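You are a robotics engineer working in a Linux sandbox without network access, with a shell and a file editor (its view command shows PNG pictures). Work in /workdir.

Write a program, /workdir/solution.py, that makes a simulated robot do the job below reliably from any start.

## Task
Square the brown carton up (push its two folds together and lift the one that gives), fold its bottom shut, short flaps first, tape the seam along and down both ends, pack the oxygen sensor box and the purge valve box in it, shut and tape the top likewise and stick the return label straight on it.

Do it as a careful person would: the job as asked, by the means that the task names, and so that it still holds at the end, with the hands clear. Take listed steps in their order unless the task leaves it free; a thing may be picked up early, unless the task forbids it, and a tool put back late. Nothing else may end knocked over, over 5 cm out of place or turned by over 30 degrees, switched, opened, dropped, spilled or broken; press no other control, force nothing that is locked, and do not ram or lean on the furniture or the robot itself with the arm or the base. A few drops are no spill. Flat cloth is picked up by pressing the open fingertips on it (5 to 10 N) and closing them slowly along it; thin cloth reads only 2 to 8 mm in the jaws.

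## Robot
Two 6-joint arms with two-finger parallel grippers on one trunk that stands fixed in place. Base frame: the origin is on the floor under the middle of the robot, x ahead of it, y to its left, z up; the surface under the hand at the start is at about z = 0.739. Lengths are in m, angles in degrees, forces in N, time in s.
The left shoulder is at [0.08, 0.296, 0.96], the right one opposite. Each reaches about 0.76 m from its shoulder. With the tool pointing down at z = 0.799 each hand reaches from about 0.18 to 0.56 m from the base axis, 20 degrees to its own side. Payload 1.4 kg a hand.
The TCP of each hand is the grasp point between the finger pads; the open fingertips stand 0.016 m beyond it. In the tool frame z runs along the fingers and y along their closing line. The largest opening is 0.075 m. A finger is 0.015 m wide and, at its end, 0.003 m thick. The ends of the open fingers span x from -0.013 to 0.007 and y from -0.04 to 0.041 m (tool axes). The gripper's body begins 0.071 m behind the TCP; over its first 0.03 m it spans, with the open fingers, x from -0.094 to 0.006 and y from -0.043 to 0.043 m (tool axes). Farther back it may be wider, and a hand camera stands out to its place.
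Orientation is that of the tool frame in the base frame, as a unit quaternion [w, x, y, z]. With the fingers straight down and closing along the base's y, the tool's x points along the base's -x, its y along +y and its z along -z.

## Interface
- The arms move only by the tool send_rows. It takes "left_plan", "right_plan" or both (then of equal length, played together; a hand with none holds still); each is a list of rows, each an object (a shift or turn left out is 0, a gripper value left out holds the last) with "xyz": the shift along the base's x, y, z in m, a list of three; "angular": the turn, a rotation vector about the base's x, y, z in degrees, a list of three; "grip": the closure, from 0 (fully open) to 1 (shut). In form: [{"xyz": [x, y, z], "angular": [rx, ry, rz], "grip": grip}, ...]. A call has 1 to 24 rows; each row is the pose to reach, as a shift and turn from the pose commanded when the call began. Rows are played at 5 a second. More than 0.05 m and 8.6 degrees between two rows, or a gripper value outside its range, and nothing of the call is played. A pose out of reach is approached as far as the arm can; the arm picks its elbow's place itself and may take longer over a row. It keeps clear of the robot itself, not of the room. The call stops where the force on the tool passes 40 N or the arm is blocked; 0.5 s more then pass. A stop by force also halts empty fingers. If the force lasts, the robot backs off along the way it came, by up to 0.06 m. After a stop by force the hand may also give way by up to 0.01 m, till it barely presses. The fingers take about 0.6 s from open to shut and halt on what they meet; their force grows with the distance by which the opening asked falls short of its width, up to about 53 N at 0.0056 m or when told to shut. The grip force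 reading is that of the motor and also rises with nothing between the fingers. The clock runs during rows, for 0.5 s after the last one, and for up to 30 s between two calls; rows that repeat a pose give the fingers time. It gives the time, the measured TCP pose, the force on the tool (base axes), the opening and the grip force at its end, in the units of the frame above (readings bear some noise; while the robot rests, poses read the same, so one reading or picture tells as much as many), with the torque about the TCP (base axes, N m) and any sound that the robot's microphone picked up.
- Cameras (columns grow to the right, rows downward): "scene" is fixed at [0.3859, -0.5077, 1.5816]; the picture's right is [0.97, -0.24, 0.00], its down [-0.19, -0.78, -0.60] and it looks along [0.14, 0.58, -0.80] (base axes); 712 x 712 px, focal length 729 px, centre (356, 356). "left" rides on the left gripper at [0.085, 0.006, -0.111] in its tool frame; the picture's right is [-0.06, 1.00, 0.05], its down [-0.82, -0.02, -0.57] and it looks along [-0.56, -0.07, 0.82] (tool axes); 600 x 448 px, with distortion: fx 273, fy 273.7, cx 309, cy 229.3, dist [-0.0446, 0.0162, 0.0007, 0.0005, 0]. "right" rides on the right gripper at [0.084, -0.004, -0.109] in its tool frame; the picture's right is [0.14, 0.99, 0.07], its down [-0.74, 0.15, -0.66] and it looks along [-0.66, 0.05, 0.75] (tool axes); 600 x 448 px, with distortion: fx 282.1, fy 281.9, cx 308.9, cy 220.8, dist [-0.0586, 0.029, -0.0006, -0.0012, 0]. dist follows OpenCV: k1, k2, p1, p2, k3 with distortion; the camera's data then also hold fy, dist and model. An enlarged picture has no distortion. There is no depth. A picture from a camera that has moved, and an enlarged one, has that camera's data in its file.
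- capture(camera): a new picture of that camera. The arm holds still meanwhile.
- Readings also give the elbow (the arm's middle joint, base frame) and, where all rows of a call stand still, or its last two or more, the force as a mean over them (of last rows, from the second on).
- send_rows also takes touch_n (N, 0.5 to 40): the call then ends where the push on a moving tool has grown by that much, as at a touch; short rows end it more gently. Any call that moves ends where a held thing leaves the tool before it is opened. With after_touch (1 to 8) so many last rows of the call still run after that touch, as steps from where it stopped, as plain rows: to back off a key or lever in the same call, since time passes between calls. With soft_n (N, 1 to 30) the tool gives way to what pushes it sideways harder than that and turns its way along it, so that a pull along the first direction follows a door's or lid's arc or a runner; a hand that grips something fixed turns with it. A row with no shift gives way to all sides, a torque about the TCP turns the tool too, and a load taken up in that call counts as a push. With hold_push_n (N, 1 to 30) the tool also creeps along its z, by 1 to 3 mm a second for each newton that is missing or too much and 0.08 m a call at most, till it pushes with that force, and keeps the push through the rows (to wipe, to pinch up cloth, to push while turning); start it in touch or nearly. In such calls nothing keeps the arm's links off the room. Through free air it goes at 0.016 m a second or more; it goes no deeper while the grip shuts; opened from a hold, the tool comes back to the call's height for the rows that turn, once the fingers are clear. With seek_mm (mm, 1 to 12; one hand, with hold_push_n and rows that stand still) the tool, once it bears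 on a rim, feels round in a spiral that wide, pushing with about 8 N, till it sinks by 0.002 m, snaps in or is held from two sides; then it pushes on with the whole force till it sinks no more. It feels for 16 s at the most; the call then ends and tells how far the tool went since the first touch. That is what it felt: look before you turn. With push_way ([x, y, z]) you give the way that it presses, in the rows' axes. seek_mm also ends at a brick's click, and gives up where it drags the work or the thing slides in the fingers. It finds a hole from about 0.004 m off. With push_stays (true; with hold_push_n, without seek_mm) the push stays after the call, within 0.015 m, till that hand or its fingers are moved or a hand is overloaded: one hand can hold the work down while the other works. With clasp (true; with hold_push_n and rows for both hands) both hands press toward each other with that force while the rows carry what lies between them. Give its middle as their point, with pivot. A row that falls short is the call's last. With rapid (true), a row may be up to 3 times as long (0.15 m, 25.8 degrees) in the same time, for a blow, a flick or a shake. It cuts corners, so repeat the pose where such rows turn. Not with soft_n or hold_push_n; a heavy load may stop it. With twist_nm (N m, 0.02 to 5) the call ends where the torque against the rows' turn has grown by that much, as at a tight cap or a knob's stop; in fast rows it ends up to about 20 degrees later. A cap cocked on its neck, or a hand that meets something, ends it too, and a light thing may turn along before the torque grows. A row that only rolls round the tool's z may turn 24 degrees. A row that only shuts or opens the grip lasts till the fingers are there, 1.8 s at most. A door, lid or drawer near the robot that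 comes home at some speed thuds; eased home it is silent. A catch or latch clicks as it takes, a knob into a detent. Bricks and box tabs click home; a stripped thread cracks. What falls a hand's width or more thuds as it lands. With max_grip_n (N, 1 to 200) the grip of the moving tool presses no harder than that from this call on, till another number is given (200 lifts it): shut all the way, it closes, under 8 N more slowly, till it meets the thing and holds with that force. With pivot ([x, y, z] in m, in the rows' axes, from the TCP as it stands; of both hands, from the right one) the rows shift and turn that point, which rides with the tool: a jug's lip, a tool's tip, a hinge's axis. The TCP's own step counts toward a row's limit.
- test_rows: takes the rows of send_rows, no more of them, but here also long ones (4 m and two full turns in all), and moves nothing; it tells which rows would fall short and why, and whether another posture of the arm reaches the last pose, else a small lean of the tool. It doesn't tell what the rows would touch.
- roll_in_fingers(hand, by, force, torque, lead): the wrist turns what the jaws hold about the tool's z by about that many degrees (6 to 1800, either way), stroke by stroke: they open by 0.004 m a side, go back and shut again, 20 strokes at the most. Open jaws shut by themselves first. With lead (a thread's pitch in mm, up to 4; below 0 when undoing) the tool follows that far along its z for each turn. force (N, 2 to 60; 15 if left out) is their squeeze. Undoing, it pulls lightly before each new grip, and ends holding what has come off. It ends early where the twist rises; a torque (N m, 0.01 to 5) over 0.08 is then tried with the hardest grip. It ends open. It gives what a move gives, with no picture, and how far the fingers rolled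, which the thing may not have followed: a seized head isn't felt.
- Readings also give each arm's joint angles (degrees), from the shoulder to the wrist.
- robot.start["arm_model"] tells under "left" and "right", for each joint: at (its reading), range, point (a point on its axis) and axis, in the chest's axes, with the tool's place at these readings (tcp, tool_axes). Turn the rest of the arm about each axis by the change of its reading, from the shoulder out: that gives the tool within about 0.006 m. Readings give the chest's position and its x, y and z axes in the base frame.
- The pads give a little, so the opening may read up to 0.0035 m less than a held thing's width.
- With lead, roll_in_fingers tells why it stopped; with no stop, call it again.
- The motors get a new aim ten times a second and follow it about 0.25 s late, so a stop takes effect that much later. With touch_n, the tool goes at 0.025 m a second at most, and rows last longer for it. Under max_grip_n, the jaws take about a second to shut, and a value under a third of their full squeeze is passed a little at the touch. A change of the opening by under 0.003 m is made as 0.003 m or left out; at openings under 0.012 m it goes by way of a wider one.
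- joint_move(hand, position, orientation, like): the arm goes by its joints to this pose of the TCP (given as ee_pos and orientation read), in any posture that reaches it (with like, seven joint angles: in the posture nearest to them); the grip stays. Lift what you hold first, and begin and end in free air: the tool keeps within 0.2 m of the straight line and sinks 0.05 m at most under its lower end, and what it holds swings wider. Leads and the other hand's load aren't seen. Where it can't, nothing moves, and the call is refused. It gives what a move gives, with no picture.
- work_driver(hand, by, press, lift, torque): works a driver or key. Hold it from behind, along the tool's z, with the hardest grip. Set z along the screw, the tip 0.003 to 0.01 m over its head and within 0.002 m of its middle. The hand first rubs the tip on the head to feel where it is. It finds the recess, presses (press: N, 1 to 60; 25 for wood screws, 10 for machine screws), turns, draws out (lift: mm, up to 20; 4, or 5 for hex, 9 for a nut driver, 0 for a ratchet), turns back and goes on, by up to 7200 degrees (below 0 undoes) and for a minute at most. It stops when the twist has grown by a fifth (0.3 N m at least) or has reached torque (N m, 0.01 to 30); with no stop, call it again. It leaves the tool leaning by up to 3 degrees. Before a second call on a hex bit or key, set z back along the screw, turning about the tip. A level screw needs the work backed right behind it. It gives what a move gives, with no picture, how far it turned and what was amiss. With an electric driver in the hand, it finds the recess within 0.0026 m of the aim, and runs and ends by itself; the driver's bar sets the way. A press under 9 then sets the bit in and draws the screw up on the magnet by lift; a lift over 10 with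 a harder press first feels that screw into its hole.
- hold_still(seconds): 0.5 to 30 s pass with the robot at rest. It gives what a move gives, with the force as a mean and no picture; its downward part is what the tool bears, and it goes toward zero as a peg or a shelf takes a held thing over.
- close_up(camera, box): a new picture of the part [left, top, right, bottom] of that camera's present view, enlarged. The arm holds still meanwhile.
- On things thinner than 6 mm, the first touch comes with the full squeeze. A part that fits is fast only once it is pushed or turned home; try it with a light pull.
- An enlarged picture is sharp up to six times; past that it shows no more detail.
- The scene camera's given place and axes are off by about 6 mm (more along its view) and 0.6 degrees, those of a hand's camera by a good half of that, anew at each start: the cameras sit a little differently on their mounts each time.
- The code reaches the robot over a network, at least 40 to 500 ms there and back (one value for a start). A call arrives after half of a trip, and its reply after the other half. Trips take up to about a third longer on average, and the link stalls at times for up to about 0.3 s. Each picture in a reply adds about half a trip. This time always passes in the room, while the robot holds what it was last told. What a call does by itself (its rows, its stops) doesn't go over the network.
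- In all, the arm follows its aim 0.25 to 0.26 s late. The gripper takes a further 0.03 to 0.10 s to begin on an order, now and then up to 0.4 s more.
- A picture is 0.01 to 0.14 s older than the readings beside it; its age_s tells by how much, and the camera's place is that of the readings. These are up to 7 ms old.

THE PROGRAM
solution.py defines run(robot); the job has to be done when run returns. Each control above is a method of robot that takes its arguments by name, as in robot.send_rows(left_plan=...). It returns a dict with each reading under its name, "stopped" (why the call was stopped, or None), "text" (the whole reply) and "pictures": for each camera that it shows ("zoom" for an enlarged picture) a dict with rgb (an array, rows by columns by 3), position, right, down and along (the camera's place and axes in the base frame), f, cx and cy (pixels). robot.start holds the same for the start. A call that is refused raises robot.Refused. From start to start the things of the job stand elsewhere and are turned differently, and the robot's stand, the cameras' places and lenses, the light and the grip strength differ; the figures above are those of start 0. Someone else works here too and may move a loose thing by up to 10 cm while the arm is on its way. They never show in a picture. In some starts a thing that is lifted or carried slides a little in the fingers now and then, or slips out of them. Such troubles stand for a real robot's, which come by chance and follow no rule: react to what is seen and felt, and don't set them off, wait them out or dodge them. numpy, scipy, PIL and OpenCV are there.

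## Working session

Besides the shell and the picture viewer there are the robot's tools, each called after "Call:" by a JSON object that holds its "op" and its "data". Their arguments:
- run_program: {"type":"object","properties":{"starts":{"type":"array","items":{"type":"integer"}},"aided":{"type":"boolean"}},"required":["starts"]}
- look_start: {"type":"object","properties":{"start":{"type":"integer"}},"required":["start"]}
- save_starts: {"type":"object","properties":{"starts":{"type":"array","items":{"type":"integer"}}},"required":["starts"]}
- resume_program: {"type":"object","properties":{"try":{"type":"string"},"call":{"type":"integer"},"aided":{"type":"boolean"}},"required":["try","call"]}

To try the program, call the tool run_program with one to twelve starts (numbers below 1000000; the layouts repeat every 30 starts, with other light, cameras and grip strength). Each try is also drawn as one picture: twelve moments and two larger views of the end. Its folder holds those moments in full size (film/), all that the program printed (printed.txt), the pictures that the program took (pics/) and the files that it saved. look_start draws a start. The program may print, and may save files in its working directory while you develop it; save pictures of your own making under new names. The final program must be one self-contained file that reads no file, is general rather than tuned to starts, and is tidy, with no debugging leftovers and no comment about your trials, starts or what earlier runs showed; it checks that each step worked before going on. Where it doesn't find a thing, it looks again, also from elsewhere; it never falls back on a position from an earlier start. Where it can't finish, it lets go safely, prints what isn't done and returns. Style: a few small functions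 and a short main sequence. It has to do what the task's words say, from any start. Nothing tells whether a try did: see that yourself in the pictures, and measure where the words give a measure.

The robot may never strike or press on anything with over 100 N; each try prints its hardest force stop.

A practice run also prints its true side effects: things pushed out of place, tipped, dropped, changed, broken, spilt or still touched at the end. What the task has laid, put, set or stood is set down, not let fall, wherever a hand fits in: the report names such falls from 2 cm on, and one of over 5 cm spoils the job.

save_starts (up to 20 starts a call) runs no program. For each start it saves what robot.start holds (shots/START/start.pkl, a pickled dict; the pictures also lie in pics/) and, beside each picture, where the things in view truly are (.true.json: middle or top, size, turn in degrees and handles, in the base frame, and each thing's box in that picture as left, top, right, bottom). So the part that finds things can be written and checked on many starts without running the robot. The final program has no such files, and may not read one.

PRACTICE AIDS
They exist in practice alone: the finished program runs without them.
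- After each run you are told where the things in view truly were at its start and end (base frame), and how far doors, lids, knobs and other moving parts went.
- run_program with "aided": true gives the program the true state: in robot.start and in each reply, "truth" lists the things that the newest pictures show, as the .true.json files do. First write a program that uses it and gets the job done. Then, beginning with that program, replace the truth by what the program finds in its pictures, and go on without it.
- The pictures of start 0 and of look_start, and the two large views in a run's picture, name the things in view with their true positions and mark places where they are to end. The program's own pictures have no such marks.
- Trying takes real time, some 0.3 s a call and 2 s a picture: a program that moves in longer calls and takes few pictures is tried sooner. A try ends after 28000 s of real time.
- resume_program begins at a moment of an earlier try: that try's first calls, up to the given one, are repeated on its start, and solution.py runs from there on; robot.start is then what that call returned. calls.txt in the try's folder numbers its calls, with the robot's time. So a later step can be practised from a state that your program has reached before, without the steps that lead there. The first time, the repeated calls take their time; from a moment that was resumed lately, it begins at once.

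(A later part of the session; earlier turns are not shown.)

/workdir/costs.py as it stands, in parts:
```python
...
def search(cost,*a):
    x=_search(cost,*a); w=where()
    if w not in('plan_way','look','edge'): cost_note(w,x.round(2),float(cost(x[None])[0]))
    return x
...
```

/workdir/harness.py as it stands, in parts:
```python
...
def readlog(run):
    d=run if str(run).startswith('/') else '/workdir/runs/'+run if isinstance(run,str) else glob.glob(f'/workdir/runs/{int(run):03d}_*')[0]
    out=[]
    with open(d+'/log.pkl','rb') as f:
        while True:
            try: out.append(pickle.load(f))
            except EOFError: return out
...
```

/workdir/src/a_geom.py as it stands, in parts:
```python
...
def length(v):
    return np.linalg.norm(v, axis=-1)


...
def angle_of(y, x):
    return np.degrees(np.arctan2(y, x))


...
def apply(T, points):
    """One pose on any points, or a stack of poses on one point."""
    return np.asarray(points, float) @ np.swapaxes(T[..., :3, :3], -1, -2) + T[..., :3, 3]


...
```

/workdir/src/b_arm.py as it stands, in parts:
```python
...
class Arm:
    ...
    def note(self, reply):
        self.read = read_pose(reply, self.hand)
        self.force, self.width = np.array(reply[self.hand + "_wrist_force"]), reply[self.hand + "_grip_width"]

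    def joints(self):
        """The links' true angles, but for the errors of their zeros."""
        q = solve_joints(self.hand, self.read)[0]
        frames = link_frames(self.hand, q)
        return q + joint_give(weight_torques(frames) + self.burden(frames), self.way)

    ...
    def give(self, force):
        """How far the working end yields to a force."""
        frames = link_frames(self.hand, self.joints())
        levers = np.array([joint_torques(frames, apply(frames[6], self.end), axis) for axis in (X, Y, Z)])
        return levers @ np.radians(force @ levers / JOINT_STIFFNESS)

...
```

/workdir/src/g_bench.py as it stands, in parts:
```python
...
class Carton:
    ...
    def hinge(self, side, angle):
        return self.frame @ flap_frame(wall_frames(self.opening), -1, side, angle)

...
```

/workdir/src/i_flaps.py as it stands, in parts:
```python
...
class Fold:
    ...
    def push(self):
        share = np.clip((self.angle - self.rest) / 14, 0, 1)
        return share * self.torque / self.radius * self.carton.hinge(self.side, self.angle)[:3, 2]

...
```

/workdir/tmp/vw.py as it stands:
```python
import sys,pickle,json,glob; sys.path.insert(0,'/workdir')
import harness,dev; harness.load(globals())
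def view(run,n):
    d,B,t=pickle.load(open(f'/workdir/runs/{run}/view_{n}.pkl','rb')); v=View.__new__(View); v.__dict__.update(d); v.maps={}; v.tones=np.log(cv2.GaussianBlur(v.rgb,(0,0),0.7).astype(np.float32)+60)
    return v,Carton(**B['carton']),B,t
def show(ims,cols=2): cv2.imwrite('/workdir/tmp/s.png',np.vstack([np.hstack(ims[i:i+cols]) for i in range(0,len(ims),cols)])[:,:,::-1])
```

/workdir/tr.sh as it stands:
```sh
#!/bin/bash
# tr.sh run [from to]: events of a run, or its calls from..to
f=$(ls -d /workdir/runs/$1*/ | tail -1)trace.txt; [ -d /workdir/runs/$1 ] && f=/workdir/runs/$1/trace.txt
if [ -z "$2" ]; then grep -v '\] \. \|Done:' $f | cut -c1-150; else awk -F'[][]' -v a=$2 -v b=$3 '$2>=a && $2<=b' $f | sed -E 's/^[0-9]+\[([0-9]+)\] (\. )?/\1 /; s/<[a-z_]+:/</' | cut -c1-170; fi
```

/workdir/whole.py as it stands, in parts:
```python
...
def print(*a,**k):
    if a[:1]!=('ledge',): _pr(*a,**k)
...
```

Call:
{"op": "run_program", "data": {"starts": [13,11,1,6,12,14], "aided": true}}

```text
start 13: the program ran to its end; ended at 1469 s after 544 calls; force stops 0; side effects: none; picture: runs/125_start13/film.png
truly, at the start (base frame, m): brown carton middle [0.509, -0.089, 0.745], turned -84.0 degrees; oxygen sensor box middle [0.38, 0.187, 0.761], turned -126.0 degrees; brown carton inside top [0.465, -0.094, 0.832], turned -84.0 degrees; purge valve box middle [0.512, 0.249, 0.763], turned -8.0 degrees; return label middle [0.613, 0.155, 0.819], turned -86.0 degrees; brown carton front bottom flap middle [0.416, -0.099, 0.745], turned to 0.0 degrees (shut 90.0, open 0.0); brown carton left bottom flap middle [0.416, -0.064, 0.752], turned to 0.0 degrees (shut 90.0, open 0.0); brown carton back bottom flap middle [0.435, -0.268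, 0.755], turned to 0.0 degrees (shut 90.0, open 0.0); brown carton left wall middle [0.506, -0.054, 0.752], turned to 2.0 degrees (shut 90.0, open 0.0); brown carton right bottom flap middle [0.443, -0.302, 0.748], turned to -0.0 degrees (shut 90.0, open 0.0); brown carton back wall middle [0.529, -0.257, 0.755], turned to 178.0 degrees (shut 90.0, open 0.0); brown carton right wall middle [0.532, -0.293, 0.748], turned to 2.0 degrees (shut 90.0, open 0.0); brown carton left top flap middle [0.595, -0.044, 0.752], turned to 0.0 degrees (shut 90.0, open 0.0); brown carton front top flap middle [0.603, -0.078, 0.745], turned to 0.0 degrees (shut 90.0, open 0.0); brown carton back top flap middle [0.622, -0.247, 0.755], turned to 0.0 degrees (shut 90.0, open 0.0); label feeder middle [0.639, 0.157, 0.781], turned -86.0 degrees
truly, at the end (base frame, m): brown carton middle [0.298, -0.221, 0.88], turned -47.0 degrees; oxygen sensor box middle [0.38, 0.187, 0.761], turned -126.0 degrees; brown carton inside top [0.361, -0.162, 0.925], turned -47.0 degrees; purge valve box middle [0.512, 0.249, 0.763], turned -8.0 degrees; return label middle [0.613, 0.155, 0.819], turned -86.0 degrees; brown carton front bottom flap middle [0.323, -0.197, 0.956], turned to 53.4 degrees (shut 90.0, open 0.0); brown carton right bottom flap middle [0.418, -0.22, 0.925], turned to 92.0 degrees (shut 90.0, open 0.0); brown carton right wall middle [0.447, -0.253, 0.88], turned to 87.7 degrees (shut 90.0, open 0.0); brown carton back bottom flap middle [0.417, -0.118, 0.971], turned to 22.1 degrees (shut 90.0, open 0.0); brown carton left bottom flap middle [0.308, -0.108, 0.922], turned to 95.7 degrees (shut 90.0, open 0.0); brown carton front top flap middle [0.299, -0.22, 0.786], turned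 to 1.7 degrees (shut 90.0, open 0.0); brown carton right top flap middle [0.447, -0.253, 0.79], turned to -0.0 degrees (shut 90.0, open 0.0); brown carton back wall middle [0.429, -0.107, 0.88], turned to 92.3 degrees (shut 90.0, open 0.0); brown carton left wall middle [0.28, -0.075, 0.88], turned to 87.7 degrees (shut 90.0, open 0.0); brown carton back top flap middle [0.429, -0.106, 0.786], turned to -1.1 degrees (shut 90.0, open 0.0); red tape gun middle [0.44, -0.666, 0.772], turned 19.0 degrees
truly, parts that move: brown carton front bottom flap turns from 90 (shut) to 0 (open) degrees: 0 at the start, -2.6 to 90.4 on the way, 53.4 at the end; brown carton left bottom flap turns from 90 (shut) to 0 (open) degrees: 0 at the start, 0 to 160.4 on the way, 95.7 at the end; brown carton back bottom flap turns from 90 (shut) to 0 (open) degrees: 0 at the start, -4.9 to 43.7 on the way, 22.1 at the end; brown carton left wall turns from 90 (shut) to 0 (open) degrees: 2 at the start, 2 to 135 on the way, 87.7 at the end; brown carton right bottom flap turns from 90 (shut) to 0 (open) degrees: -0 at the start, -0 to 153.8 on the way, 92 at the end; brown carton back wall turns from 90 (shut) to 0 (open) degrees: 178 at the start, 45 to 178 on the way, 92.3 at the end; brown carton right wall turns from 90 (shut) to 0 (open) degrees: 2 at the start, 2 to 135 on the way, 87.7 at the end; brown carton left top flap turns from 90 (shut) to 0 (open) degrees: 0 at the start, 0 to 0 on the way, 0 at the end
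5[220] Trouble: the hand does not hold both long flaps down
5[292] Trouble: the hand does not hold both long flaps down
5[371] Trouble: the hand does not hold both long flaps down
5[459] Trouble: the hand does not hold both long flaps down
5[536] Trouble: the hand does not hold both long flaps down
5[544] Stopped: a step went wrong five times. Not done: shutting and taping t
calls 544 1558 s real

start 11: the program ran to its end; ended at 1360 s after 595 calls; force stops 0; side effects: none; picture: runs/125_start11/film.png
truly, at the start (base frame, m): brown carton middle [0.537, -0.267, 0.742], turned -120.0 degrees; oxygen sensor box middle [0.442, 0.027, 0.758], turned -111.0 degrees; brown carton inside top [0.499, -0.245, 0.829], turned -120.0 degrees; purge valve box middle [0.577, 0.016, 0.761], turned -10.0 degrees; return label middle [0.705, -0.026, 0.815], turned -104.0 degrees; brown carton back bottom flap middle [0.371, -0.367, 0.752], turned to 0.0 degrees (shut 90.0, open 0.0); brown carton front bottom flap middle [0.456, -0.22, 0.742], turned to 0.0 degrees (shut 90.0, open 0.0); brown carton left bottom flap middle [0.477, -0.192, 0.749], turned to 0.0 degrees (shut 90.0, open 0.0); brown carton back wall middle [0.452, -0.414, 0.752], turned to 178.0 degrees (shut 90.0, open 0.0); brown carton left wall middle [0.555, -0.237, 0.749], turned to 2.0 degrees (shut 90.0, open 0.0); brown carton back top flap middle [0.533, -0.462, 0.752], turned to 0.0 degrees (shut 90.0, open 0.0); brown carton front top flap middle [0.618, -0.315, 0.742], turned to 0.0 degrees (shut 90.0, open 0.0); brown carton left top flap middle [0.633, -0.282, 0.749], turned to 0.0 degrees (shut 90.0, open 0.0)
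truly, at the end (base frame, m): brown carton middle [0.516, -0.03, 0.793], turned -52.0 degrees; return label middle [0.484, -0.064, 0.845], turned -145.0 degrees; brown carton back top flap middle [0.416, -0.115, 0.843], turned to 90.2 degrees (shut 90.0, open 0.0); brown carton back wall middle [0.382, -0.142, 0.793], turned to 92.1 degrees (shut 90.0, open 0.0); brown carton right top flap middle [0.496, -0.149, 0.838], turned to 91.3 degrees (shut 90.0, open 0.0); brown carton right wall middle [0.524, -0.182, 0.793], turned to 87.9 degrees (shut 90.0, open 0.0); red tape gun middle [0.455, -0.656, 0.769], turned -56.0 degrees; brown carton front top flap middle [0.481, -0.057, 0.843], turned to 90.4 degrees (shut 90.0, open 0.0); brown carton left top flap middle [0.402, -0.023, 0.835], turned to 96.1 degrees (shut 90.0, open 0.0)
truly, parts that move: brown carton back bottom flap turns from 90 (shut) to 0 (open) degrees: 0 at the start, -3.7 to 90.4 on the way, 90 at the end; brown carton front bottom flap turns from 90 (shut) to 0 (open) degrees: 0 at the start, -2.9 to 90.4 on the way, 90 at the end; brown carton left bottom flap turns from 90 (shut) to 0 (open) degrees: 0 at the start, 0 to 158.1 on the way, 90.3 at the end; brown carton back wall turns from 90 (shut) to 0 (open) degrees: 178 at the start, 45 to 178 on the way, 92.1 at the end; brown carton left wall turns from 90 (shut) to 0 (open) degrees: 2 at the start, 2 to 135 on the way, 87.9 at the end; brown carton back top flap turns from 90 (shut) to 0 (open) degrees: 0 at the start, -50.5 to 90.3 on the way, 90.2 at the end; brown carton front top flap turns from 90 (shut) to 0 (open) degrees: 0 at the start, -50.2 to 90.4 on the way, 90.4 at the end; brown carton left top flap turns from 90 (shut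) to 0 (open) degrees: 0 at the start, 0 to 160.5 on the way, 96.1 at the end
/workdir/harness.py:87: UserWarning: Optimal rotation is not uniquely or poorly defined for the given sets of vectors.
  a,b=np.array(a),np.array(b); Rm=g['Rotation'].align_vectors(b-b.mean(0),a-a.mean(0))[0].as_matrix()
calls 595 1571 s real

start 1: the program ran to its end; ended at 1440 s after 583 calls; force stops 0; side effects: none; picture: runs/125_start1/film.png
truly, at the start (base frame, m): brown carton middle [0.448, -0.204, 0.736], turned -108.0 degrees; oxygen sensor box middle [0.381, 0.157, 0.751], turned 94.0 degrees; brown carton inside top [0.405, -0.19, 0.822], turned -108.0 degrees; purge valve box middle [0.447, 0.035, 0.754], turned 77.0 degrees; return label middle [0.584, 0.048, 0.809], turned -129.0 degrees; brown carton front bottom flap middle [0.359, -0.175, 0.736], turned to 0.0 degrees (shut 90.0, open 0.0); brown carton left bottom flap middle [0.373, -0.143, 0.742], turned to 0.0 degrees (shut 90.0, open 0.0); brown carton back bottom flap middle [0.307, -0.337, 0.745], turned to 0.0 degrees (shut 90.0, open 0.0); brown carton left wall middle [0.459, -0.17, 0.742], turned to 2.0 degrees (shut 90.0, open 0.0); brown carton back wall middle [0.397, -0.365, 0.745], turned to 178.0 degrees (shut 90.0, open 0.0); brown carton front top flap middle [0.537, -0.232, 0.736], turned to 0.0 degrees (shut 90.0, open 0.0); brown carton left top flap middle [0.544, -0.197, 0.742], turned to 0.0 degrees (shut 90.0, open 0.0); brown carton back top flap middle [0.486, -0.394, 0.745], turned to 0.0 degrees (shut 90.0, open 0.0); leaflet middle [0.689, -0.309, 0.866], turned -103.0 degrees; red tape gun middle [0.388, -0.58, 0.763], turned 33.0 degrees; label feeder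 middle [0.604, 0.032, 0.771], turned -129.0 degrees
truly, at the end (base frame, m): brown carton middle [0.303, -0.219, 0.87], turned -47.0 degrees; oxygen sensor box middle [0.396, 0.185, 0.751], turned -158.0 degrees; brown carton inside top [0.367, -0.16, 0.915], turned -47.0 degrees; purge valve box middle [0.511, 0.285, 0.754], turned 133.0 degrees; return label middle [0.584, 0.048, 0.809], turned -129.0 degrees; brown carton front bottom flap middle [0.329, -0.195, 0.947], turned to 53.3 degrees (shut 90.0, open 0.0); brown carton right bottom flap middle [0.424, -0.219, 0.915], turned to 92.3 degrees (shut 90.0, open 0.0); brown carton right wall middle [0.452, -0.251, 0.87], turned to 87.8 degrees (shut 90.0, open 0.0); brown carton back bottom flap middle [0.423, -0.116, 0.961], turned to 22.3 degrees (shut 90.0, open 0.0); brown carton left bottom flap middle [0.314, -0.105, 0.916], turned to 91.6 degrees (shut 90.0, open 0.0); brown carton front top flap middle [0.304, -0.218, 0.776], turned to 1.7 degrees (shut 90.0, open 0.0); brown carton right top flap middle [0.452, -0.251, 0.78], turned to -0.0 degrees (shut 90.0, open 0.0); brown carton back wall middle [0.435, -0.105, 0.87], turned to 92.2 degrees (shut 90.0, open 0.0); brown carton left wall middle [0.286, -0.073, 0.87], turned to 87.8 degrees (shut 90.0, open 0.0); red tape gun middle [0.401, -0.646, 0.763], turned 16.0 degrees; brown carton back top flap middle [0.435, -0.105, 0.776], turned to -1.1 degrees (shut 90.0, open 0.0)
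truly, parts that move: brown carton front bottom flap turns from 90 (shut) to 0 (open) degrees: 0 at the start, -2.9 to 90.3 on the way, 53.3 at the end; brown carton left bottom flap turns from 90 (shut) to 0 (open) degrees: 0 at the start, 0 to 153.7 on the way, 91.6 at the end; brown carton back bottom flap turns from 90 (shut) to 0 (open) degrees: 0 at the start, -4.4 to 43.8 on the way, 22.3 at the end; brown carton left wall turns from 90 (shut) to 0 (open) degrees: 2 at the start, 2 to 135 on the way, 87.8 at the end; brown carton back wall turns from 90 (shut) to 0 (open) degrees: 178 at the start, 45 to 178 on the way, 92.2 at the end; brown carton front top flap turns from 90 (shut) to 0 (open) degrees: 0 at the start, -0.8 to 14 on the way, 1.7 at the end; brown carton left top flap turns from 90 (shut) to 0 (open) degrees: 0 at the start, 0 to 0 on the way, 0 at the end; brown carton back top flap turns from 90 (shut) to 0 (open) degrees: 0 at the start, -2.9 to 2.3 on the way, -1.1 at the end
5[253] Trouble: the hand does not hold both long flaps down
5[331] Trouble: the hand does not hold both long flaps down
5[407] Trouble: the hand does not hold both long flaps down
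5[485] Trouble: the hand does not hold both long flaps down
5[575] Trouble: the hand does not hold both long flaps down
5[583] Stopped: a step went wrong five times. Not done: shutting and taping t
calls 583 1616 s real

start 6: the program ran to its end; ended at 1358 s after 617 calls; force stops 0; side effects: none; picture: runs/125_start6/film.png
truly, at the start (base frame, m): brown carton middle [0.445, -0.18, 0.737], turned -89.0 degrees; oxygen sensor box middle [0.47, 0.035, 0.752], turned 164.0 degrees; brown carton inside top [0.401, -0.181, 0.823], turned -89.0 degrees; purge valve box middle [0.451, 0.14, 0.755], turned 26.0 degrees; return label middle [0.641, 0.036, 0.81], turned -82.0 degrees; brown carton left bottom flap middle [0.355, -0.147, 0.744], turned to 0.0 degrees (shut 90.0, open 0.0); brown carton front bottom flap middle [0.352, -0.182, 0.737], turned to 0.0 degrees (shut 90.0, open 0.0); brown carton left wall middle [0.444, -0.145, 0.744], turned to 2.0 degrees (shut 90.0, open 0.0); brown carton back bottom flap middle [0.356, -0.352, 0.746], turned to 0.0 degrees (shut 90.0, open 0.0); brown carton back wall middle [0.45, -0.35, 0.746], turned to 178.0 degrees (shut 90.0, open 0.0); brown carton left top flap middle [0.534, -0.143, 0.744], turned to 0.0 degrees (shut 90.0, open 0.0); brown carton front top flap middle [0.539, -0.178, 0.737], turned to 0.0 degrees (shut 90.0, open 0.0); brown carton right bottom flap middle [0.361, -0.387, 0.74], turned to -0.0 degrees (shut 90.0, open 0.0); brown carton right wall middle [0.451, -0.385, 0.74], turned to 2.0 degrees (shut 90.0, open 0.0); brown carton back top flap middle [0.543, -0.347, 0.746], turned to 0.0 degrees (shut 90.0, open 0.0); brown carton right top flap middle [0.54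, -0.383, 0.74], turned to -0.0 degrees (shut 90.0, open 0.0)
truly, at the end (base frame, m): brown carton middle [0.478, -0.036, 0.787], turned -56.0 degrees; return label middle [0.446, -0.064, 0.84], turned -147.0 degrees; brown carton right top flap middle [0.452, -0.152, 0.832], turned to 92.8 degrees (shut 90.0, open 0.0); brown carton back top flap middle [0.373, -0.113, 0.838], turned to 89.9 degrees (shut 90.0, open 0.0); brown carton back wall middle [0.337, -0.138, 0.787], turned to 91.4 degrees (shut 90.0, open 0.0); brown carton right wall middle [0.477, -0.187, 0.787], turned to 88.6 degrees (shut 90.0, open 0.0); red tape gun middle [0.472, -0.59, 0.764], turned -43.0 degrees; brown carton front top flap middle [0.443, -0.061, 0.838], turned to 90.4 degrees (shut 90.0, open 0.0); brown carton left top flap middle [0.364, -0.021, 0.83], turned to 94.8 degrees (shut 90.0, open 0.0)
truly, parts that move: brown carton left bottom flap turns from 90 (shut) to 0 (open) degrees: 0 at the start, 0 to 157.6 on the way, 90.2 at the end; brown carton front bottom flap turns from 90 (shut) to 0 (open) degrees: 0 at the start, -2.3 to 90 on the way, 90 at the end; brown carton left wall turns from 90 (shut) to 0 (open) degrees: 2 at the start, 2 to 135 on the way, 88.6 at the end; brown carton back bottom flap turns from 90 (shut) to 0 (open) degrees: 0 at the start, -4.4 to 90.6 on the way, 90 at the end; brown carton back wall turns from 90 (shut) to 0 (open) degrees: 178 at the start, 45 to 178 on the way, 91.4 at the end; brown carton left top flap turns from 90 (shut) to 0 (open) degrees: 0 at the start, 0 to 156 on the way, 94.8 at the end; brown carton front top flap turns from 90 (shut) to 0 (open) degrees: 0 at the start, -52.2 to 90.5 on the way, 90.4 at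 the end; brown carton right bottom flap turns from 90 (shut) to 0 (open) degrees: -0 at the start, -0 to 155.2 on the way, 89.7 at the end
/workdir/harness.py:87: UserWarning: Optimal rotation is not uniquely or poorly defined for the given sets of vectors.
  a,b=np.array(a),np.array(b); Rm=g['Rotation'].align_vectors(b-b.mean(0),a-a.mean(0))[0].as_matrix()
calls 617 1558 s real

start 12: the program ran to its end; ended at 1427 s after 625 calls; force stops 0; side effects: none; picture: runs/125_start12/film.png
truly, at the start (base frame, m): brown carton middle [0.463, -0.114, 0.745], turned -104.0 degrees; oxygen sensor box middle [0.356, 0.121, 0.762], turned 65.0 degrees; brown carton inside top [0.42, -0.103, 0.832], turned -104.0 degrees; purge valve box middle [0.338, 0.24, 0.765], turned -164.0 degrees; return label middle [0.56, 0.15, 0.819], turned -88.0 degrees; brown carton front bottom flap middle [0.372, -0.092, 0.745], turned to 0.0 degrees (shut 90.0, open 0.0); brown carton left bottom flap middle [0.384, -0.058, 0.752], turned to 0.0 degrees (shut 90.0, open 0.0); brown carton left wall middle [0.472, -0.08, 0.752], turned to 2.0 degrees (shut 90.0, open 0.0); brown carton back bottom flap middle [0.332, -0.257, 0.755], turned to 0.0 degrees (shut 90.0, open 0.0); brown carton right bottom flap middle [0.328, -0.292, 0.748], turned to -0.0 degrees (shut 90.0, open 0.0); brown carton back wall middle [0.423, -0.279, 0.755], turned to 178.0 degrees (shut 90.0, open 0.0); label feeder middle [0.586, 0.151, 0.781], turned -88.0 degrees; brown carton right wall middle [0.415, -0.313, 0.748], turned to 2.0 degrees (shut 90.0, open 0.0); brown carton left top flap middle [0.559, -0.101, 0.752], turned to 0.0 degrees (shut 90.0, open 0.0); brown carton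 front top flap middle [0.555, -0.136, 0.745], turned to 0.0 degrees (shut 90.0, open 0.0); brown carton back top flap middle [0.514, -0.301, 0.755], turned to 0.0 degrees (shut 90.0, open 0.0)
truly, at the end (base frame, m): brown carton middle [0.479, -0.044, 0.796], turned -57.0 degrees; return label middle [0.446, -0.074, 0.848], turned -146.0 degrees; brown carton right top flap middle [0.449, -0.161, 0.84], turned to 93.0 degrees (shut 90.0, open 0.0); brown carton back top flap middle [0.373, -0.121, 0.847], turned to 89.8 degrees (shut 90.0, open 0.0); brown carton back wall middle [0.337, -0.144, 0.796], turned to 92.2 degrees (shut 90.0, open 0.0); brown carton right wall middle [0.474, -0.196, 0.796], turned to 87.8 degrees (shut 90.0, open 0.0); red tape gun middle [0.477, -0.522, 0.772], turned -39.0 degrees; brown carton front top flap middle [0.442, -0.068, 0.846], turned to 90.4 degrees (shut 90.0, open 0.0); brown carton left top flap middle [0.366, -0.027, 0.837], turned to 97.7 degrees (shut 90.0, open 0.0); label feeder middle [0.586, 0.151, 0.781], turned -88.0 degrees
truly, parts that move: brown carton front bottom flap turns from 90 (shut) to 0 (open) degrees: 0 at the start, -2.5 to 90.4 on the way, 90 at the end; brown carton left bottom flap turns from 90 (shut) to 0 (open) degrees: 0 at the start, 0 to 159.1 on the way, 90.8 at the end; brown carton left wall turns from 90 (shut) to 0 (open) degrees: 2 at the start, 2 to 135 on the way, 87.8 at the end; brown carton back bottom flap turns from 90 (shut) to 0 (open) degrees: 0 at the start, -5 to 90.4 on the way, 90 at the end; brown carton right bottom flap turns from 90 (shut) to 0 (open) degrees: -0 at the start, -0.1 to 156 on the way, 89.7 at the end; brown carton back wall turns from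 90 (shut) to 0 (open) degrees: 178 at the start, 45 to 178 on the way, 92.2 at the end; brown carton right wall turns from 90 (shut) to 0 (open) degrees: 2 at the start, 2 to 135 on the way, 87.8 at the end; brown carton left top flap turns from 90 (shut) to 0 (open) degrees: 0 at the start, 0 to 160.8 on the way, 97.7 at the end
10[483] Trouble: the hand does not hold both long flaps down
/workdir/harness.py:87: UserWarning: Optimal rotation is not uniquely or poorly defined for the given sets of vectors.
  a,b=np.array(a),np.array(b); Rm=g['Rotation'].align_vectors(b-b.mean(0),a-a.mean(0))[0].as_matrix()
calls 625 1642 s real

start 14: the program ran to its end; ended at 1357 s after 606 calls; force stops 0; side effects: none; picture: runs/125_start14/film.png
truly, at the start (base frame, m): brown carton middle [0.369, -0.229, 0.737], turned -82.0 degrees; oxygen sensor box middle [0.351, -0.006, 0.754], turned -41.0 degrees; brown carton inside top [0.324, -0.235, 0.824], turned -82.0 degrees; purge valve box middle [0.347, 0.118, 0.758], turned -25.0 degrees; return label middle [0.475, 0.109, 0.81], turned -82.0 degrees; brown carton left wall middle [0.364, -0.194, 0.744], turned to 2.0 degrees (shut 90.0, open 0.0); brown carton back wall middle [0.391, -0.397, 0.747], turned to 178.0 degrees (shut 90.0, open 0.0); brown carton front bottom flap middle [0.276, -0.241, 0.737], turned to 0.0 degrees (shut 90.0, open 0.0); brown carton left bottom flap middle [0.275, -0.206, 0.744], turned to 0.0 degrees (shut 90.0, open 0.0); brown carton back bottom flap middle [0.298, -0.41, 0.747], turned to 0.0 degrees (shut 90.0, open 0.0); brown carton front top flap middle [0.462, -0.216, 0.737], turned to 0.0 degrees (shut 90.0, open 0.0); brown carton left top flap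 middle [0.453, -0.182, 0.744], turned to 0.0 degrees (shut 90.0, open 0.0); brown carton back top flap middle [0.484, -0.384, 0.747], turned to 0.0 degrees (shut 90.0, open 0.0); brown carton right wall middle [0.396, -0.432, 0.74], turned to 2.0 degrees (shut 90.0, open 0.0); brown carton right bottom flap middle [0.307, -0.444, 0.74], turned to -0.0 degrees (shut 90.0, open 0.0); brown carton right top flap middle [0.485, -0.42, 0.74], turned to -0.0 degrees (shut 90.0, open 0.0)
truly, at the end (base frame, m): brown carton middle [0.474, -0.061, 0.787], turned -59.0 degrees; return label middle [0.44, -0.09, 0.84], turned -154.0 degrees; brown carton right top flap middle [0.441, -0.177, 0.831], turned to 94.4 degrees (shut 90.0, open 0.0); brown carton back top flap middle [0.366, -0.134, 0.838], turned to 89.8 degrees (shut 90.0, open 0.0); brown carton right wall middle [0.465, -0.213, 0.788], turned to 88.0 degrees (shut 90.0, open 0.0); brown carton back wall middle [0.329, -0.157, 0.788], turned to 92.0 degrees (shut 90.0, open 0.0); red tape gun middle [0.442, -0.63, 0.764], turned 54.0 degrees; brown carton front top flap middle [0.437, -0.084, 0.838], turned to 90.4 degrees (shut 90.0, open 0.0); brown carton left top flap middle [0.362, -0.041, 0.832], turned to 93.5 degrees (shut 90.0, open 0.0); label feeder middle [0.501, 0.113, 0.773], turned -82.0 degrees
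truly, parts that move: brown carton left wall turns from 90 (shut) to 0 (open) degrees: 2 at the start, 2 to 135 on the way, 88 at the end; brown carton back wall turns from 90 (shut) to 0 (open) degrees: 178 at the start, 45 to 178 on the way, 92 at the end; brown carton front bottom flap turns from 90 (shut) to 0 (open) degrees: 0 at the start, -3.2 to 90.5 on the way, 90 at the end; brown carton left bottom flap turns from 90 (shut) to 0 (open) degrees: 0 at the start, 0 to 163.4 on the way, 93.1 at the end; brown carton back bottom flap turns from 90 (shut) to 0 (open) degrees: 0 at the start, -6.1 to 90.4 on the way, 90 at the end; brown carton front top flap turns from 90 (shut) to 0 (open) degrees: 0 at the start, -51.4 to 90.5 on the way, 90.4 at the end; brown carton left top flap turns from 90 (shut) to 0 (open) degrees: 0 at the start, -0.3 to 153.6 on the way, 93.5 at the end; brown carton back top flap turns from 90 (shut) to 0 (open) degrees: 0 at the start, -50.4 to 89.9 on the way, 89.8 at the end
/workdir/harness.py:87: UserWarning: Optimal rotation is not uniquely or poorly defined for the given sets of vectors.
  a,b=np.array(a),np.array(b); Rm=g['Rotation'].align_vectors(b-b.mean(0),a-a.mean(0))[0].as_matrix()
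calls 606 1573 s real
```

```bash
cd /workdir && ./tr.sh 125_start13 189 220 | cut -c1-125;  ./tr.sh 125_start12 455 478 | cut -c1-125
```

```text
189 bend:116<158 off -4 -5 0, 0 0 1 op 88 fl 24 92 24 96 | -6 -3 -2 F 6 -1 3 ; 3 0 1 F -2 -3 2 
190 bend:116<158 off -4 -5 0, 0 0 1 op 88 fl 24 92 24 96 | -6 -3 -2 F 6 -1 2 ; 4 0 1 F -3 -1 1 
191 bend:116<158 off -4 -5 0, 0 0 1 op 88 fl 24 92 24 96 | -6 -3 -3 F 1 0 0 ; 4 0 1 F 0 -1 0 
192 bend:116<158 off -4 -5 0, 0 0 1 op 88 fl 24 92 24 96 | -5 -3 -3 F 2 0 1 ; 4 0 2 F -1 -2 1 
193 bend:116<158 off -4 -5 0, 0 0 1 op 88 fl 32 92 32 96 | -4 -3 -3 F 8 -1 3 ; 3 0 1 F -4 -3 1 
194 bend:116<158 off -4 -5 0, 0 0 1 op 88 fl 38 92 32 96 | -1 0 -1 F 8 -1 4 ; 2 -1 1 F -5 -4 4 
195 bend:116<158 off -3 -4 0, 0 0 1 op 88 fl 45 92 36 96 | 5 2 2 F 8 0 5 ; 1 -1 1 F -5 -4 4 
196 bend:116<158 off -4 -5 0, 0 0 1 op 88 fl 53 92 38 96 | 12 6 3 F 9 0 5 ; 1 -2 1 F -3 -4 5 
197 bend:116<158 off -4 -5 0, 0 0 1 op 88 fl 53 92 38 96 | 12 7 2 F 6 2 5 ; 1 -2 1 F -3 -4 6 
198 bend:116<158 off -4 -5 0, 0 0 1 op 88 fl 54 92 40 96 | 11 5 1 F 5 2 5 ; 1 -2 0 F -3 -3 4 
199 bend:116<158 off -4 -5 0, 0 0 1 op 88 fl 54 92 42 96 | 8 7 -2 F 0 6 3 ; 1 -2 0 F -3 -4 5 
200 bend:116<158 off -8 -8 0, 0 0 1 op 88 fl 68 92 44 96 | 17 12 -5 F 6 3 6 ; -2 -3 -5 F -1 -3 5 
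201 bend:116<158 off -40 -35 0, 0 0 6 op 88 fl 80 92 23 96 | 0 13 -19 F 3 0 3 ; -4 -1 -9 F -3 -1 4 
202 bend:116<158 off -40 -35 0, 0 0 6 op 88 fl 81 92 23 96 | -1 14 -20 F -1 4 0 ; -4 -1 -10 F 0 -1 3 
203 bend:116<158 off -40 -35 0, 0 0 6 op 88 fl 81 92 22 96 | -1 14 -19 F 4 0 1 ; -4 -1 -10 F -1 -1 3 
204 bend:116<158 off -40 -35 0, 0 0 6 op 88 fl 81 92 22 96 | 0 12 -17 F -1 2 -1 ; -4 -1 -10 F 0 -1 2 
205 bend:116<158 off -40 -35 0, 0 0 6 op 88 fl 83 92 22 96 | 6 11 -8 F 3 0 1 ; -4 -1 -5 F 0 0 6 
206 bend:116<158 off -40 -35 0, 0 0 6 op 88 fl 83 92 22 96 | 6 11 -8 F 4 -1 1 ; -4 -1 -5 F 0 -1 3 
207 bend:116<158 off -40 -35 0, 0 0 6 op 88 fl 83 92 22 96 | 6 11 -8 F 3 0 1 ; -4 -1 -5 F -1 0 4 
208 bend:116<158 off -40 -35 0, 0 0 6 op 88 fl 83 92 22 96 | 6 11 -8 F 4 0 2 ; -4 -1 -5 F -1 -2 4 
209 bend:116<158 off -40 -36 0, 0 0 6 op 88 fl 88 92 22 96 | 10 10 -3 F 5 -1 4 ; -4 -1 -7 F -1 0 4 
210 bend:116<158 off -40 -36 0, 0 0 6 op 88 fl 88 92 22 96 | 9 10 -4 F 3 0 4 ; -4 -1 -7 F -1 -1 3 
211 bend:116<158 off -40 -36 0, 0 0 6 op 88 fl 88 92 22 96 | 9 10 -4 F 4 0 3 ; -4 -1 -7 F 0 -1 4 
212 bend:116<158 off -40 -36 0, 0 0 6 op 88 fl 88 92 22 96 | 9 10 -4 F 5 -1 3 ; -4 -1 -7 F -1 -1 3 
213 fold_long_flaps:160<177 off -40 -36 0, 0 0 6 op 88 fl 90 92 22 96 | 13 13 -3 F 5 -1 2 ; -4 -1 -9 F -1 -2 5 
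214 fold_long_flaps:161<177 off -64 -58 0, 0 0 7 op 88 fl 86 92 22 96 | 12 11 -5 F 5 -1 3 ; -5 -1 -10 F -1 -1 4 
215 fold_long_flaps:162<177 off -64 -58 0, 0 0 7 op 88 fl 84 92 22 96 | 12 11 -3 F 0 1 2 ; -2 0 -6 F -2 0 0 
216 fold_long_flaps:163<177 off -66 -60 0, 0 0 7 op 88 fl 53 92 22 96 | 10 10 -3 F 2 1 4 ; 0 2 0 F 1 2 -2 
217 fold_long_flaps:164<177 off -67 -60 0, 0 0 7 op 88 fl 52 92 22 96 | 6 10 -7 F 3 0 22 ; 0 2 0 F -1 1 -1 
218 go:142<166 off -67 -61 0, 0 0 7 op 88 fl 52 92 22 96 | 6 9 -7 F 2 0 20 ; -1 1 -2 F -3 2 -2 
219 go:142<166 off -67 -61 0, 0 0 7 op 88 fl 52 92 22 96 | 6 9 -7 F 2 1 21 ; -1 0 1 F -4 1 -2 
220 ! Trouble: the hand does not hold both long flaps down
455 go:142<166 off -2 0 1, 0 0 0 op 92 fl 17 93 16 97 | -1 0 -1 F 1 -2 2 ; 0 -1 -2 F 0 -2 1 
457 seen 0.65 off -1 -2 1, 0 0 0 op 92 fl 17 93 16 97 / 91 fl 14 92 20 88
458 go:142<110 off -1 -2 1, 0 0 0 op 92 fl 17 93 16 97 | 1 2 2 F 3 -2 1 ; 0 -1 -2 F 0 -1 0 
459 go:142<110 off -1 -2 1, 0 0 0 op 92 fl 17 93 16 97 | 1 2 1 F 0 -1 2 ; -1 0 -1 F 4 -1 1 
460 bend:111<158 off -1 -2 1, 0 0 0 op 92 fl 17 93 16 97 | 0 0 2 F 6 -4 0 ; -1 1 -2 F -3 -1 1 
461 bend:116<158 off -1 -2 1, 0 0 0 op 92 fl 22 93 24 97 | -1 0 1 F 1 1 -1 ; 5 1 1 F -4 -1 1 
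462 bend:116<158 off -2 -2 1, 0 0 1 op 92 fl 32 93 42 97 | -10 -1 -7 F 8 0 3 ; 7 1 -1 F -6 -2 0 
463 bend:116<158 off -2 -2 1, 0 0 1 op 92 fl 32 93 42 97 | -10 0 -7 F 4 2 4 ; 7 1 -1 F -3 -2 0 
464 bend:116<158 off -2 -2 1, 0 0 1 op 92 fl 32 93 39 97 | -8 -1 -4 F 7 -1 2 ; 7 1 -1 F -5 -2 2 
465 bend:116<158 off -2 -2 1, 0 0 1 op 92 fl 32 93 38 97 | -7 -1 -4 F 3 1 2 ; 7 0 -1 F -3 -1 1 
466 bend:116<158 off -2 -2 1, 0 0 1 op 92 fl 36 93 36 97 | -2 0 0 F 5 0 2 ; 4 -2 0 F -6 -4 1 
467 bend:116<158 off -2 -2 1, 0 0 1 op 92 fl 43 93 37 97 | 6 4 4 F 5 -1 4 ; 3 -2 0 F -5 -3 4 
468 bend:116<158 off -2 -2 1, 0 0 1 op 92 fl 43 93 38 97 | 5 3 2 F 7 0 3 ; 3 -2 0 F -4 -4 3 
469 bend:116<158 off -2 -2 1, 0 0 1 op 92 fl 50 93 43 97 | 11 5 3 F 7 0 3 ; 2 -2 1 F -6 -4 2 
470 bend:116<158 off -2 -2 1, 0 0 1 op 92 fl 50 93 44 97 | 11 5 2 F 4 2 3 ; 2 -2 1 F -4 -3 5 
471 bend:116<158 off -2 -2 1, 0 0 1 op 92 fl 50 93 46 97 | 9 4 1 F 7 2 5 ; 2 -2 1 F -5 -4 4 
472 bend:116<158 off -2 -2 1, 0 0 1 op 92 fl 57 93 57 97 | 8 4 0 F 3 4 4 ; 2 -2 1 F -4 -3 4 
473 bend:116<158 off -2 -2 1, 0 0 1 op 92 fl 65 93 67 97 | 7 4 1 F 2 2 6 ; 2 -2 1 F -5 -3 6 
474 bend:116<158 off -2 -2 1, 0 0 1 op 92 fl 73 93 83 97 | 2 4 -4 F 0 0 7 ; 2 -2 2 F -2 -3 7 
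475 bend:116<158 off -2 -2 1, 0 0 1 op 92 fl 82 93 90 97 | 0 2 -2 F -1 2 7 ; 2 -2 2 F 0 -4 6 
476 fold_long_flaps:160<177 off -2 -2 1, 0 0 1 op 92 fl 84 93 90 97 | -4 -1 -2 F 2 -2 7 ; 3 -2 0 F 0 -1 6 
477 fold_long_flaps:161<177 off -2 -2 1, 0 0 1 op 92 fl 84 93 90 97 | 10 9 0 F 3 1 6 ; 2 -1 0 F 0 0 5 
478 fold_long_flaps:162<177 off -2 -2 1, 0 0 1 op 92 fl 87 93 90 97 | 10 9 -1 F 4 -1 11 ; 1 0 -1 F -2 -1 2 
```

```bash
cd /workdir && cat > tmp/pol.py <<'E'
exec(open('/workdir/tmp/vw.py').read())
import re
run,a,b=sys.argv[1],int(sys.argv[2]),int(sys.argv[3]); hands=sys.argv[4:] or ['left']
n0=max(k for k in (int(f.split('_')[-1][:-4]) for f in glob.glob(f'/workdir/runs/{run}/view_*.pkl')) if k<a)
n1=min(k for k in (int(f.split('_')[-1][:-4]) for f in glob.glob(f'/workdir/runs/{run}/view_*.pkl')) if k>a)
face=view(run,n1)[1].face(); TR={int(re.search(r'\[(\d+)\]',l).group(1)):l for l in open(f'/workdir/runs/{run}/trace.txt') if '] . ' in l}
for e in harness.readlog(run):
    if a<=e['n']<=b and e['n'] in TR:
        m=re.search(r'off (\S+) (\S+) (\S+),.* fl (\S+) \S+ (\S+)',TR[e['n']]); off=np.array(m.groups()[:3],float)/1000; o=[]
        for h in hands:
            A=Arm.__new__(Arm); A.__dict__.update(e['arms'][h]); A.note(e['reply']); s=SIDE[h]
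            def pol(p): x,y,z=apply(inv(face),p); y=(SHORT+BOARD)/2-s*y; return '%4.0f %3.0f %3.0f'%(1000*x,1000*np.hypot(y,z),angle_of(y,z))
            P=face[:3,:3].T@A.push; F=face[:3,:3].T@A.force; R=face[:3,:3].T@A.at()[:3,:3]
            o.append(f"fl {m.group(5 if s>0 else 4)} goal {pol(apply(A.goal,A.end))} tip {pol(A.tip()-off)} push {length(P):.1f}@{angle_of(-P[2],-s*P[1]):.0f} F {(-F).round().astype(int)} z {R[:,2].round(1)} x {R[:,0].round(1)} q {A.joints().round().astype(int)} way {A.way.round().astype(int)}")
        print(e['n'],*o)
E
python3 tmp/pol.py 125_start13 188 201 | sed 's/  */ /g'; python3 tmp/pol.py 125_start12 466 478 | sed 's/  */ /g' | cut -c1-110
```

```text
188 fl 19 goal 0 65 12 tip -2 67 14 push 0.0@-180 F [-5 -3 -3] z [ 0.7 -0.3 -0.6] x [-0.7 -0.3 -0.7] q [-30 43 50 47 35 2] way [-1 -1 1 -1 -1 -1]
189 fl 24 goal 0 65 20 tip -3 63 21 push 2.4@26 F [-4 -4 -3] z [ 0.7 -0.3 -0.6] x [-0.7 -0.3 -0.6] q [-31 42 53 45 35 1] way [-1 -1 1 -1 -1 -1]
190 fl 24 goal 0 65 20 tip -3 62 21 push 2.2@26 F [-5 -4 -2] z [ 0.7 -0.3 -0.6] x [-0.7 -0.3 -0.6] q [-31 42 53 45 35 0] way [-1 -1 1 -1 -1 -1]
191 fl 24 goal 0 65 20 tip -3 62 21 push 2.0@26 F [ 0 -1 0] z [ 0.7 -0.3 -0.6] x [-0.7 -0.3 -0.6] q [-31 42 53 45 35 0] way [-1 -1 1 -1 -1 -1]
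192 fl 24 goal 0 65 20 tip -2 62 21 push 1.7@26 F [-2 -2 -1] z [ 0.7 -0.3 -0.6] x [-0.7 -0.3 -0.6] q [-31 42 54 44 35 1] way [-1 -1 1 -1 -1 -1]
193 fl 32 goal 0 65 29 tip -2 62 29 push 4.2@34 F [-6 -6 -3] z [ 0.7 -0.4 -0.6] x [-0.7 -0.3 -0.6] q [-32 42 56 43 35 0] way [-1 -1 1 -1 -1 -1]
194 fl 32 goal 0 65 33 tip -2 62 29 push 3.8@38 F [-5 -6 -4] z [ 0.7 -0.3 -0.6] x [-0.7 -0.3 -0.6] q [-32 41 57 42 34 0] way [-1 -1 1 -1 -1 -1]
195 fl 36 goal 0 65 42 tip -0 61 34 push 3.7@47 F [-5 -7 -5] z [ 0.7 -0.3 -0.6] x [-0.7 -0.3 -0.7] q [-32 39 61 38 33 -1] way [-1 -1 1 -1 -1 -1]
196 fl 38 goal 0 65 51 tip 1 54 35 push 4.2@56 F [-5 -8 -5] z [ 0.7 -0.3 -0.6] x [-0.7 -0.3 -0.7] q [-33 38 64 35 31 -2] way [-1 -1 1 -1 -1 -1]
197 fl 38 goal 0 65 51 tip 1 53 35 push 5.0@56 F [-2 -6 -5] z [ 0.7 -0.3 -0.6] x [-0.7 -0.3 -0.7] q [-33 38 65 34 31 -2] way [-1 -1 1 -1 -1 -1]
198 fl 40 goal 0 65 51 tip 1 53 38 push 5.8@56 F [-2 -5 -5] z [ 0.7 -0.3 -0.6] x [-0.7 -0.3 -0.7] q [-33 38 65 34 31 -2] way [-1 -1 1 -1 -1 -1]
199 fl 42 goal 0 65 51 tip -2 52 40 push 6.4@56 F [ 4 -4 -3] z [ 0.7 -0.3 -0.6] x [-0.7 -0.3 -0.7] q [-33 38 65 35 31 -2] way [-1 -1 1 -1 -1 -1]
200 fl 44 goal 0 65 60 tip -1 38 41 push 6.8@64 F [-1 -7 -6] z [ 0.7 -0.3 -0.6] x [-0.7 -0.3 -0.7] q [-33 38 67 33 29 -2] way [-1 -1 1 -1 -1 -1]
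201 fl 23 goal 0 66 68 tip -14 5 1 push 7.2@73 F [-2 -2 -3] z [ 0.7 -0.3 -0.7] x [-0.8 -0.3 -0.6] q [-35 38 71 33 29 -3] way [-1 -1 1 -1 -1 -1]
466 fl 36 goal 0 65 32 tip -1 63 32 push 3.1@37 F [-3 -4 -2] z [ 0.7 -0.4 -0.6] x [-0.7 -0.3 -0.7] q [-32 37 8
467 fl 37 goal 0 65 41 tip -0 61 32 push 2.9@46 F [-4 -4 -4] z [ 0.7 -0.3 -0.6] x [-0.7 -0.3 -0.7] q [-32 36 8
468 fl 38 goal 0 65 41 tip -0 61 34 push 3.5@46 F [-4 -5 -3] z [ 0.7 -0.3 -0.6] x [-0.7 -0.3 -0.7] q [-32 36 8
469 fl 43 goal 0 65 50 tip 1 56 39 push 4.0@55 F [-4 -6 -3] z [ 0.7 -0.3 -0.6] x [-0.7 -0.3 -0.7] q [-33 36 87
470 fl 44 goal 0 65 50 tip 1 55 40 push 4.8@55 F [ 0 -5 -3] z [ 0.7 -0.3 -0.6] x [-0.7 -0.3 -0.7] q [-33 36 87
471 fl 46 goal 0 65 50 tip 1 56 42 push 5.4@55 F [-2 -7 -5] z [ 0.7 -0.3 -0.6] x [-0.7 -0.3 -0.7] q [-33 36 87
472 fl 57 goal 0 65 59 tip 0 55 53 push 6.0@64 F [ 2 -4 -4] z [ 0.7 -0.3 -0.6] x [-0.7 -0.3 -0.7] q [-34 36 89
473 fl 67 goal 0 66 68 tip 0 55 64 push 6.3@72 F [ 1 -3 -6] z [ 0.7 -0.3 -0.6] x [-0.7 -0.3 -0.7] q [-35 36 90
474 fl 83 goal 0 66 77 tip -3 58 80 push 6.6@81 F [-1 0 -7] z [ 0.7 -0.3 -0.6] x [-0.7 -0.3 -0.7] q [-35 37 92
475 fl 90 goal 0 66 86 tip -2 62 88 push 6.3@90 F [ 2 0 -7] z [ 0.7 -0.3 -0.6] x [-0.7 -0.3 -0.6] q [-36 38 93
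476 fl 90 goal 0 71 86 tip -2 72 88 push 6.1@90 F [-3 -1 -7] z [ 0.7 -0.1 -0.7] x [-0.7 -0.1 -0.7] q [-43 33 9
477 fl 90 goal 0 87 87 tip -2 71 87 push 6.1@90 F [-1 -3 -6] z [ 0.7 -0.1 -0.7] x [-0.7 -0.1 -0.7] q [-44 31 1
478 fl 90 goal 0 87 87 tip -2 71 88 push 10.4@90 F [ -3 -2 -11] z [ 0.7 0. -0.7] x [-0.7 -0. -0.7] q [-47 31 1
```

```bash
cd /workdir && cat > tmp/tq.py <<'E'
exec(open('/workdir/tmp/vw.py').read())
import re,collections
D=collections.defaultdict(list)
for d in sorted(sum((glob.glob(f'/workdir/runs/{r}_*') for r in sys.argv[1:]),[])):
    run=d.split('/')[-1]; TR={int(re.search(r'\[(\d+)\]',l).group(1)):l for l in open(d+'/trace.txt') if '] . bend' in l}
    V=sorted(int(f.split('_')[-1][:-4]) for f in glob.glob(d+'/view_*.pkl')); C={}
    for e in harness.readlog(run):
        if e['n'] not in TR: continue
        l=TR[e['n']]; n1=min(k for k in V if k>e['n']); c=C.get(n1) or C.setdefault(n1,view(run,n1)[1]); c=Carton(c.frame,90)
        m=re.search(r'off (\S+) (\S+) (\S+),.* fl (\S+) (\S+) (\S+) (\S+)',l)
        if not m: continue
        v=np.array(m.groups(),float); off=v[:3]/1000
        if length(off)>0.012: continue
        for h in HANDS:
            side=(BACK if h=='left' else FRONT) if 'long' in l else (LEFT if h=='left' else RIGHT)
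            A=Arm.__new__(Arm); A.__dict__.update(e['arms'][h]); A.note(e['reply']); a=v[3+side]; H=c.hinge(side,a); n=H[:3,2]
            if not A.push.any(): continue
            Cm=np.array([A.give(k) for k in (X,Y,Z)]); F=A.push+np.linalg.solve(Cm+0.0005*np.eye(3),A.lag()); p=apply(inv(H),A.tip()-off)
            D[side,int(a//10)*10+5].append((-p[1]*1000,F@n*-p[1],-A.force@n*-p[1],length(A.push),1000*A.lag()@n,-1000*p[2]))
for k in sorted(D):
    if len(D[k])>2: x=np.array(D[k]); print(k,len(x),'r %.0f(%.0f) tq %.2f read %.2f push %.1f lag %.0f(%.0f) off %.0f'%(np.median(x[:,0]),x[:,0].min(),*np.median(x[:,1:5],0),x[:,4].max(),np.median(x[:,5])))
E
python3 tmp/tq.py 125
```

```text
(0, 25) 16 r 56(53) tq 0.11 read 0.18 push 3.0 lag -2(-1) off 2
(0, 35) 42 r 55(53) tq 0.24 read 0.29 push 6.5 lag -4(1) off 2
(0, 45) 37 r 55(52) tq 0.31 read 0.40 push 5.2 lag 0(2) off 0
(0, 55) 51 r 56(52) tq 0.14 read 0.19 push 3.0 lag -4(1) off 1
(0, 65) 32 r 56(53) tq 0.19 read 0.20 push 3.3 lag -6(2) off 2
(0, 75) 25 r 56(51) tq 0.15 read 0.24 push 3.3 lag -4(2) off 2
(0, 85) 9 r 56(51) tq 0.26 read 0.37 push 4.1 lag 2(4) off 2
(1, 35) 10 r 61(59) tq 0.06 read 0.27 push 1.8 lag -5(-4) off 1
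(1, 45) 52 r 61(58) tq 0.09 read 0.13 push 2.2 lag -8(2) off 0
(1, 55) 12 r 62(58) tq 0.17 read 0.27 push 2.0 lag 2(6) off -0
(1, 65) 15 r 62(59) tq 0.23 read 0.30 push 2.2 lag 4(7) off -0
(1, 75) 7 r 62(60) tq 0.25 read 0.28 push 2.7 lag 4(6) off 1
(1, 85) 8 r 61(60) tq 0.23 read 0.28 push 3.2 lag 2(3) off 1
(1, 95) 9 r 61(60) tq 0.21 read 0.24 push 2.9 lag 1(3) off 3
(1, 105) 10 r 61(59) tq 0.22 read 0.27 push 3.4 lag 1(2) off 4
(1, 115) 14 r 60(57) tq 0.21 read 0.21 push 3.1 lag 1(3) off 4
(1, 125) 12 r 58(56) tq 0.19 read 0.22 push 3.3 lag -1(1) off 5
(1, 135) 16 r 59(56) tq 0.19 read 0.17 push 3.0 lag 1(3) off 4
(1, 145) 10 r 59(56) tq 0.20 read 0.11 push 3.1 lag 1(2) off 4
(1, 155) 10 r 59(55) tq 0.20 read 0.10 push 3.0 lag 1(2) off 5
(2, 25) 42 r 63(62) tq 0.08 read 0.11 push 2.2 lag -7(-1) off 4
(2, 35) 84 r 62(51) tq 0.21 read 0.30 push 3.4 lag 2(12) off 4
(2, 45) 44 r 58(39) tq 0.34 read 0.39 push 5.4 lag 9(14) off 4
(2, 55) 11 r 54(43) tq 0.37 read 0.38 push 6.7 lag 7(14) off 3
(2, 65) 12 r 64(49) tq 0.29 read 0.25 push 4.8 lag -2(5) off 5
(2, 75) 6 r 56(43) tq 0.38 read 0.41 push 6.5 lag 1(4) off 5
(2, 85) 6 r 59(53) tq 0.36 read 0.37 push 6.6 lag -2(3) off 5
(2, 95) 8 r 59(53) tq 0.40 read 0.44 push 6.6 lag -2(-1) off 5
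(3, 35) 10 r 61(59) tq 0.07 read 0.16 push 1.8 lag -3(-1) off 5
(3, 45) 50 r 61(59) tq 0.09 read 0.16 push 2.5 lag -6(1) off 4
(3, 55) 13 r 61(59) tq 0.16 read 0.24 push 2.0 lag 2(5) off 1
(3, 65) 14 r 61(59) tq 0.21 read 0.27 push 2.5 lag 3(5) off -0
(3, 75) 10 r 62(60) tq 0.24 read 0.28 push 3.0 lag 3(4) off 1
(3, 85) 9 r 62(59) tq 0.23 read 0.29 push 3.5 lag 2(3) off 1
(3, 95) 7 r 62(59) tq 0.23 read 0.32 push 3.9 lag 1(2) off 2
(3, 105) 12 r 62(59) tq 0.23 read 0.26 push 3.9 lag 1(3) off 3
(3, 115) 6 r 61(58) tq 0.23 read 0.14 push 4.0 lag -1(1) off 4
(3, 125) 15 r 59(57) tq 0.20 read 0.06 push 3.7 lag -3(7) off 4
(3, 135) 14 r 60(57) tq 0.20 read 0.04 push 3.5 lag -1(3) off 5
(3, 145) 11 r 60(57) tq 0.20 read 0.01 push 3.5 lag -1(5) off 5
(3, 155) 10 r 59(58) tq 0.20 read -0.08 push 3.4 lag -1(3) off 6
(3, 165) 4 r 60(59) tq 0.19 read -0.20 push 3.3 lag -1(-1) off 8
```

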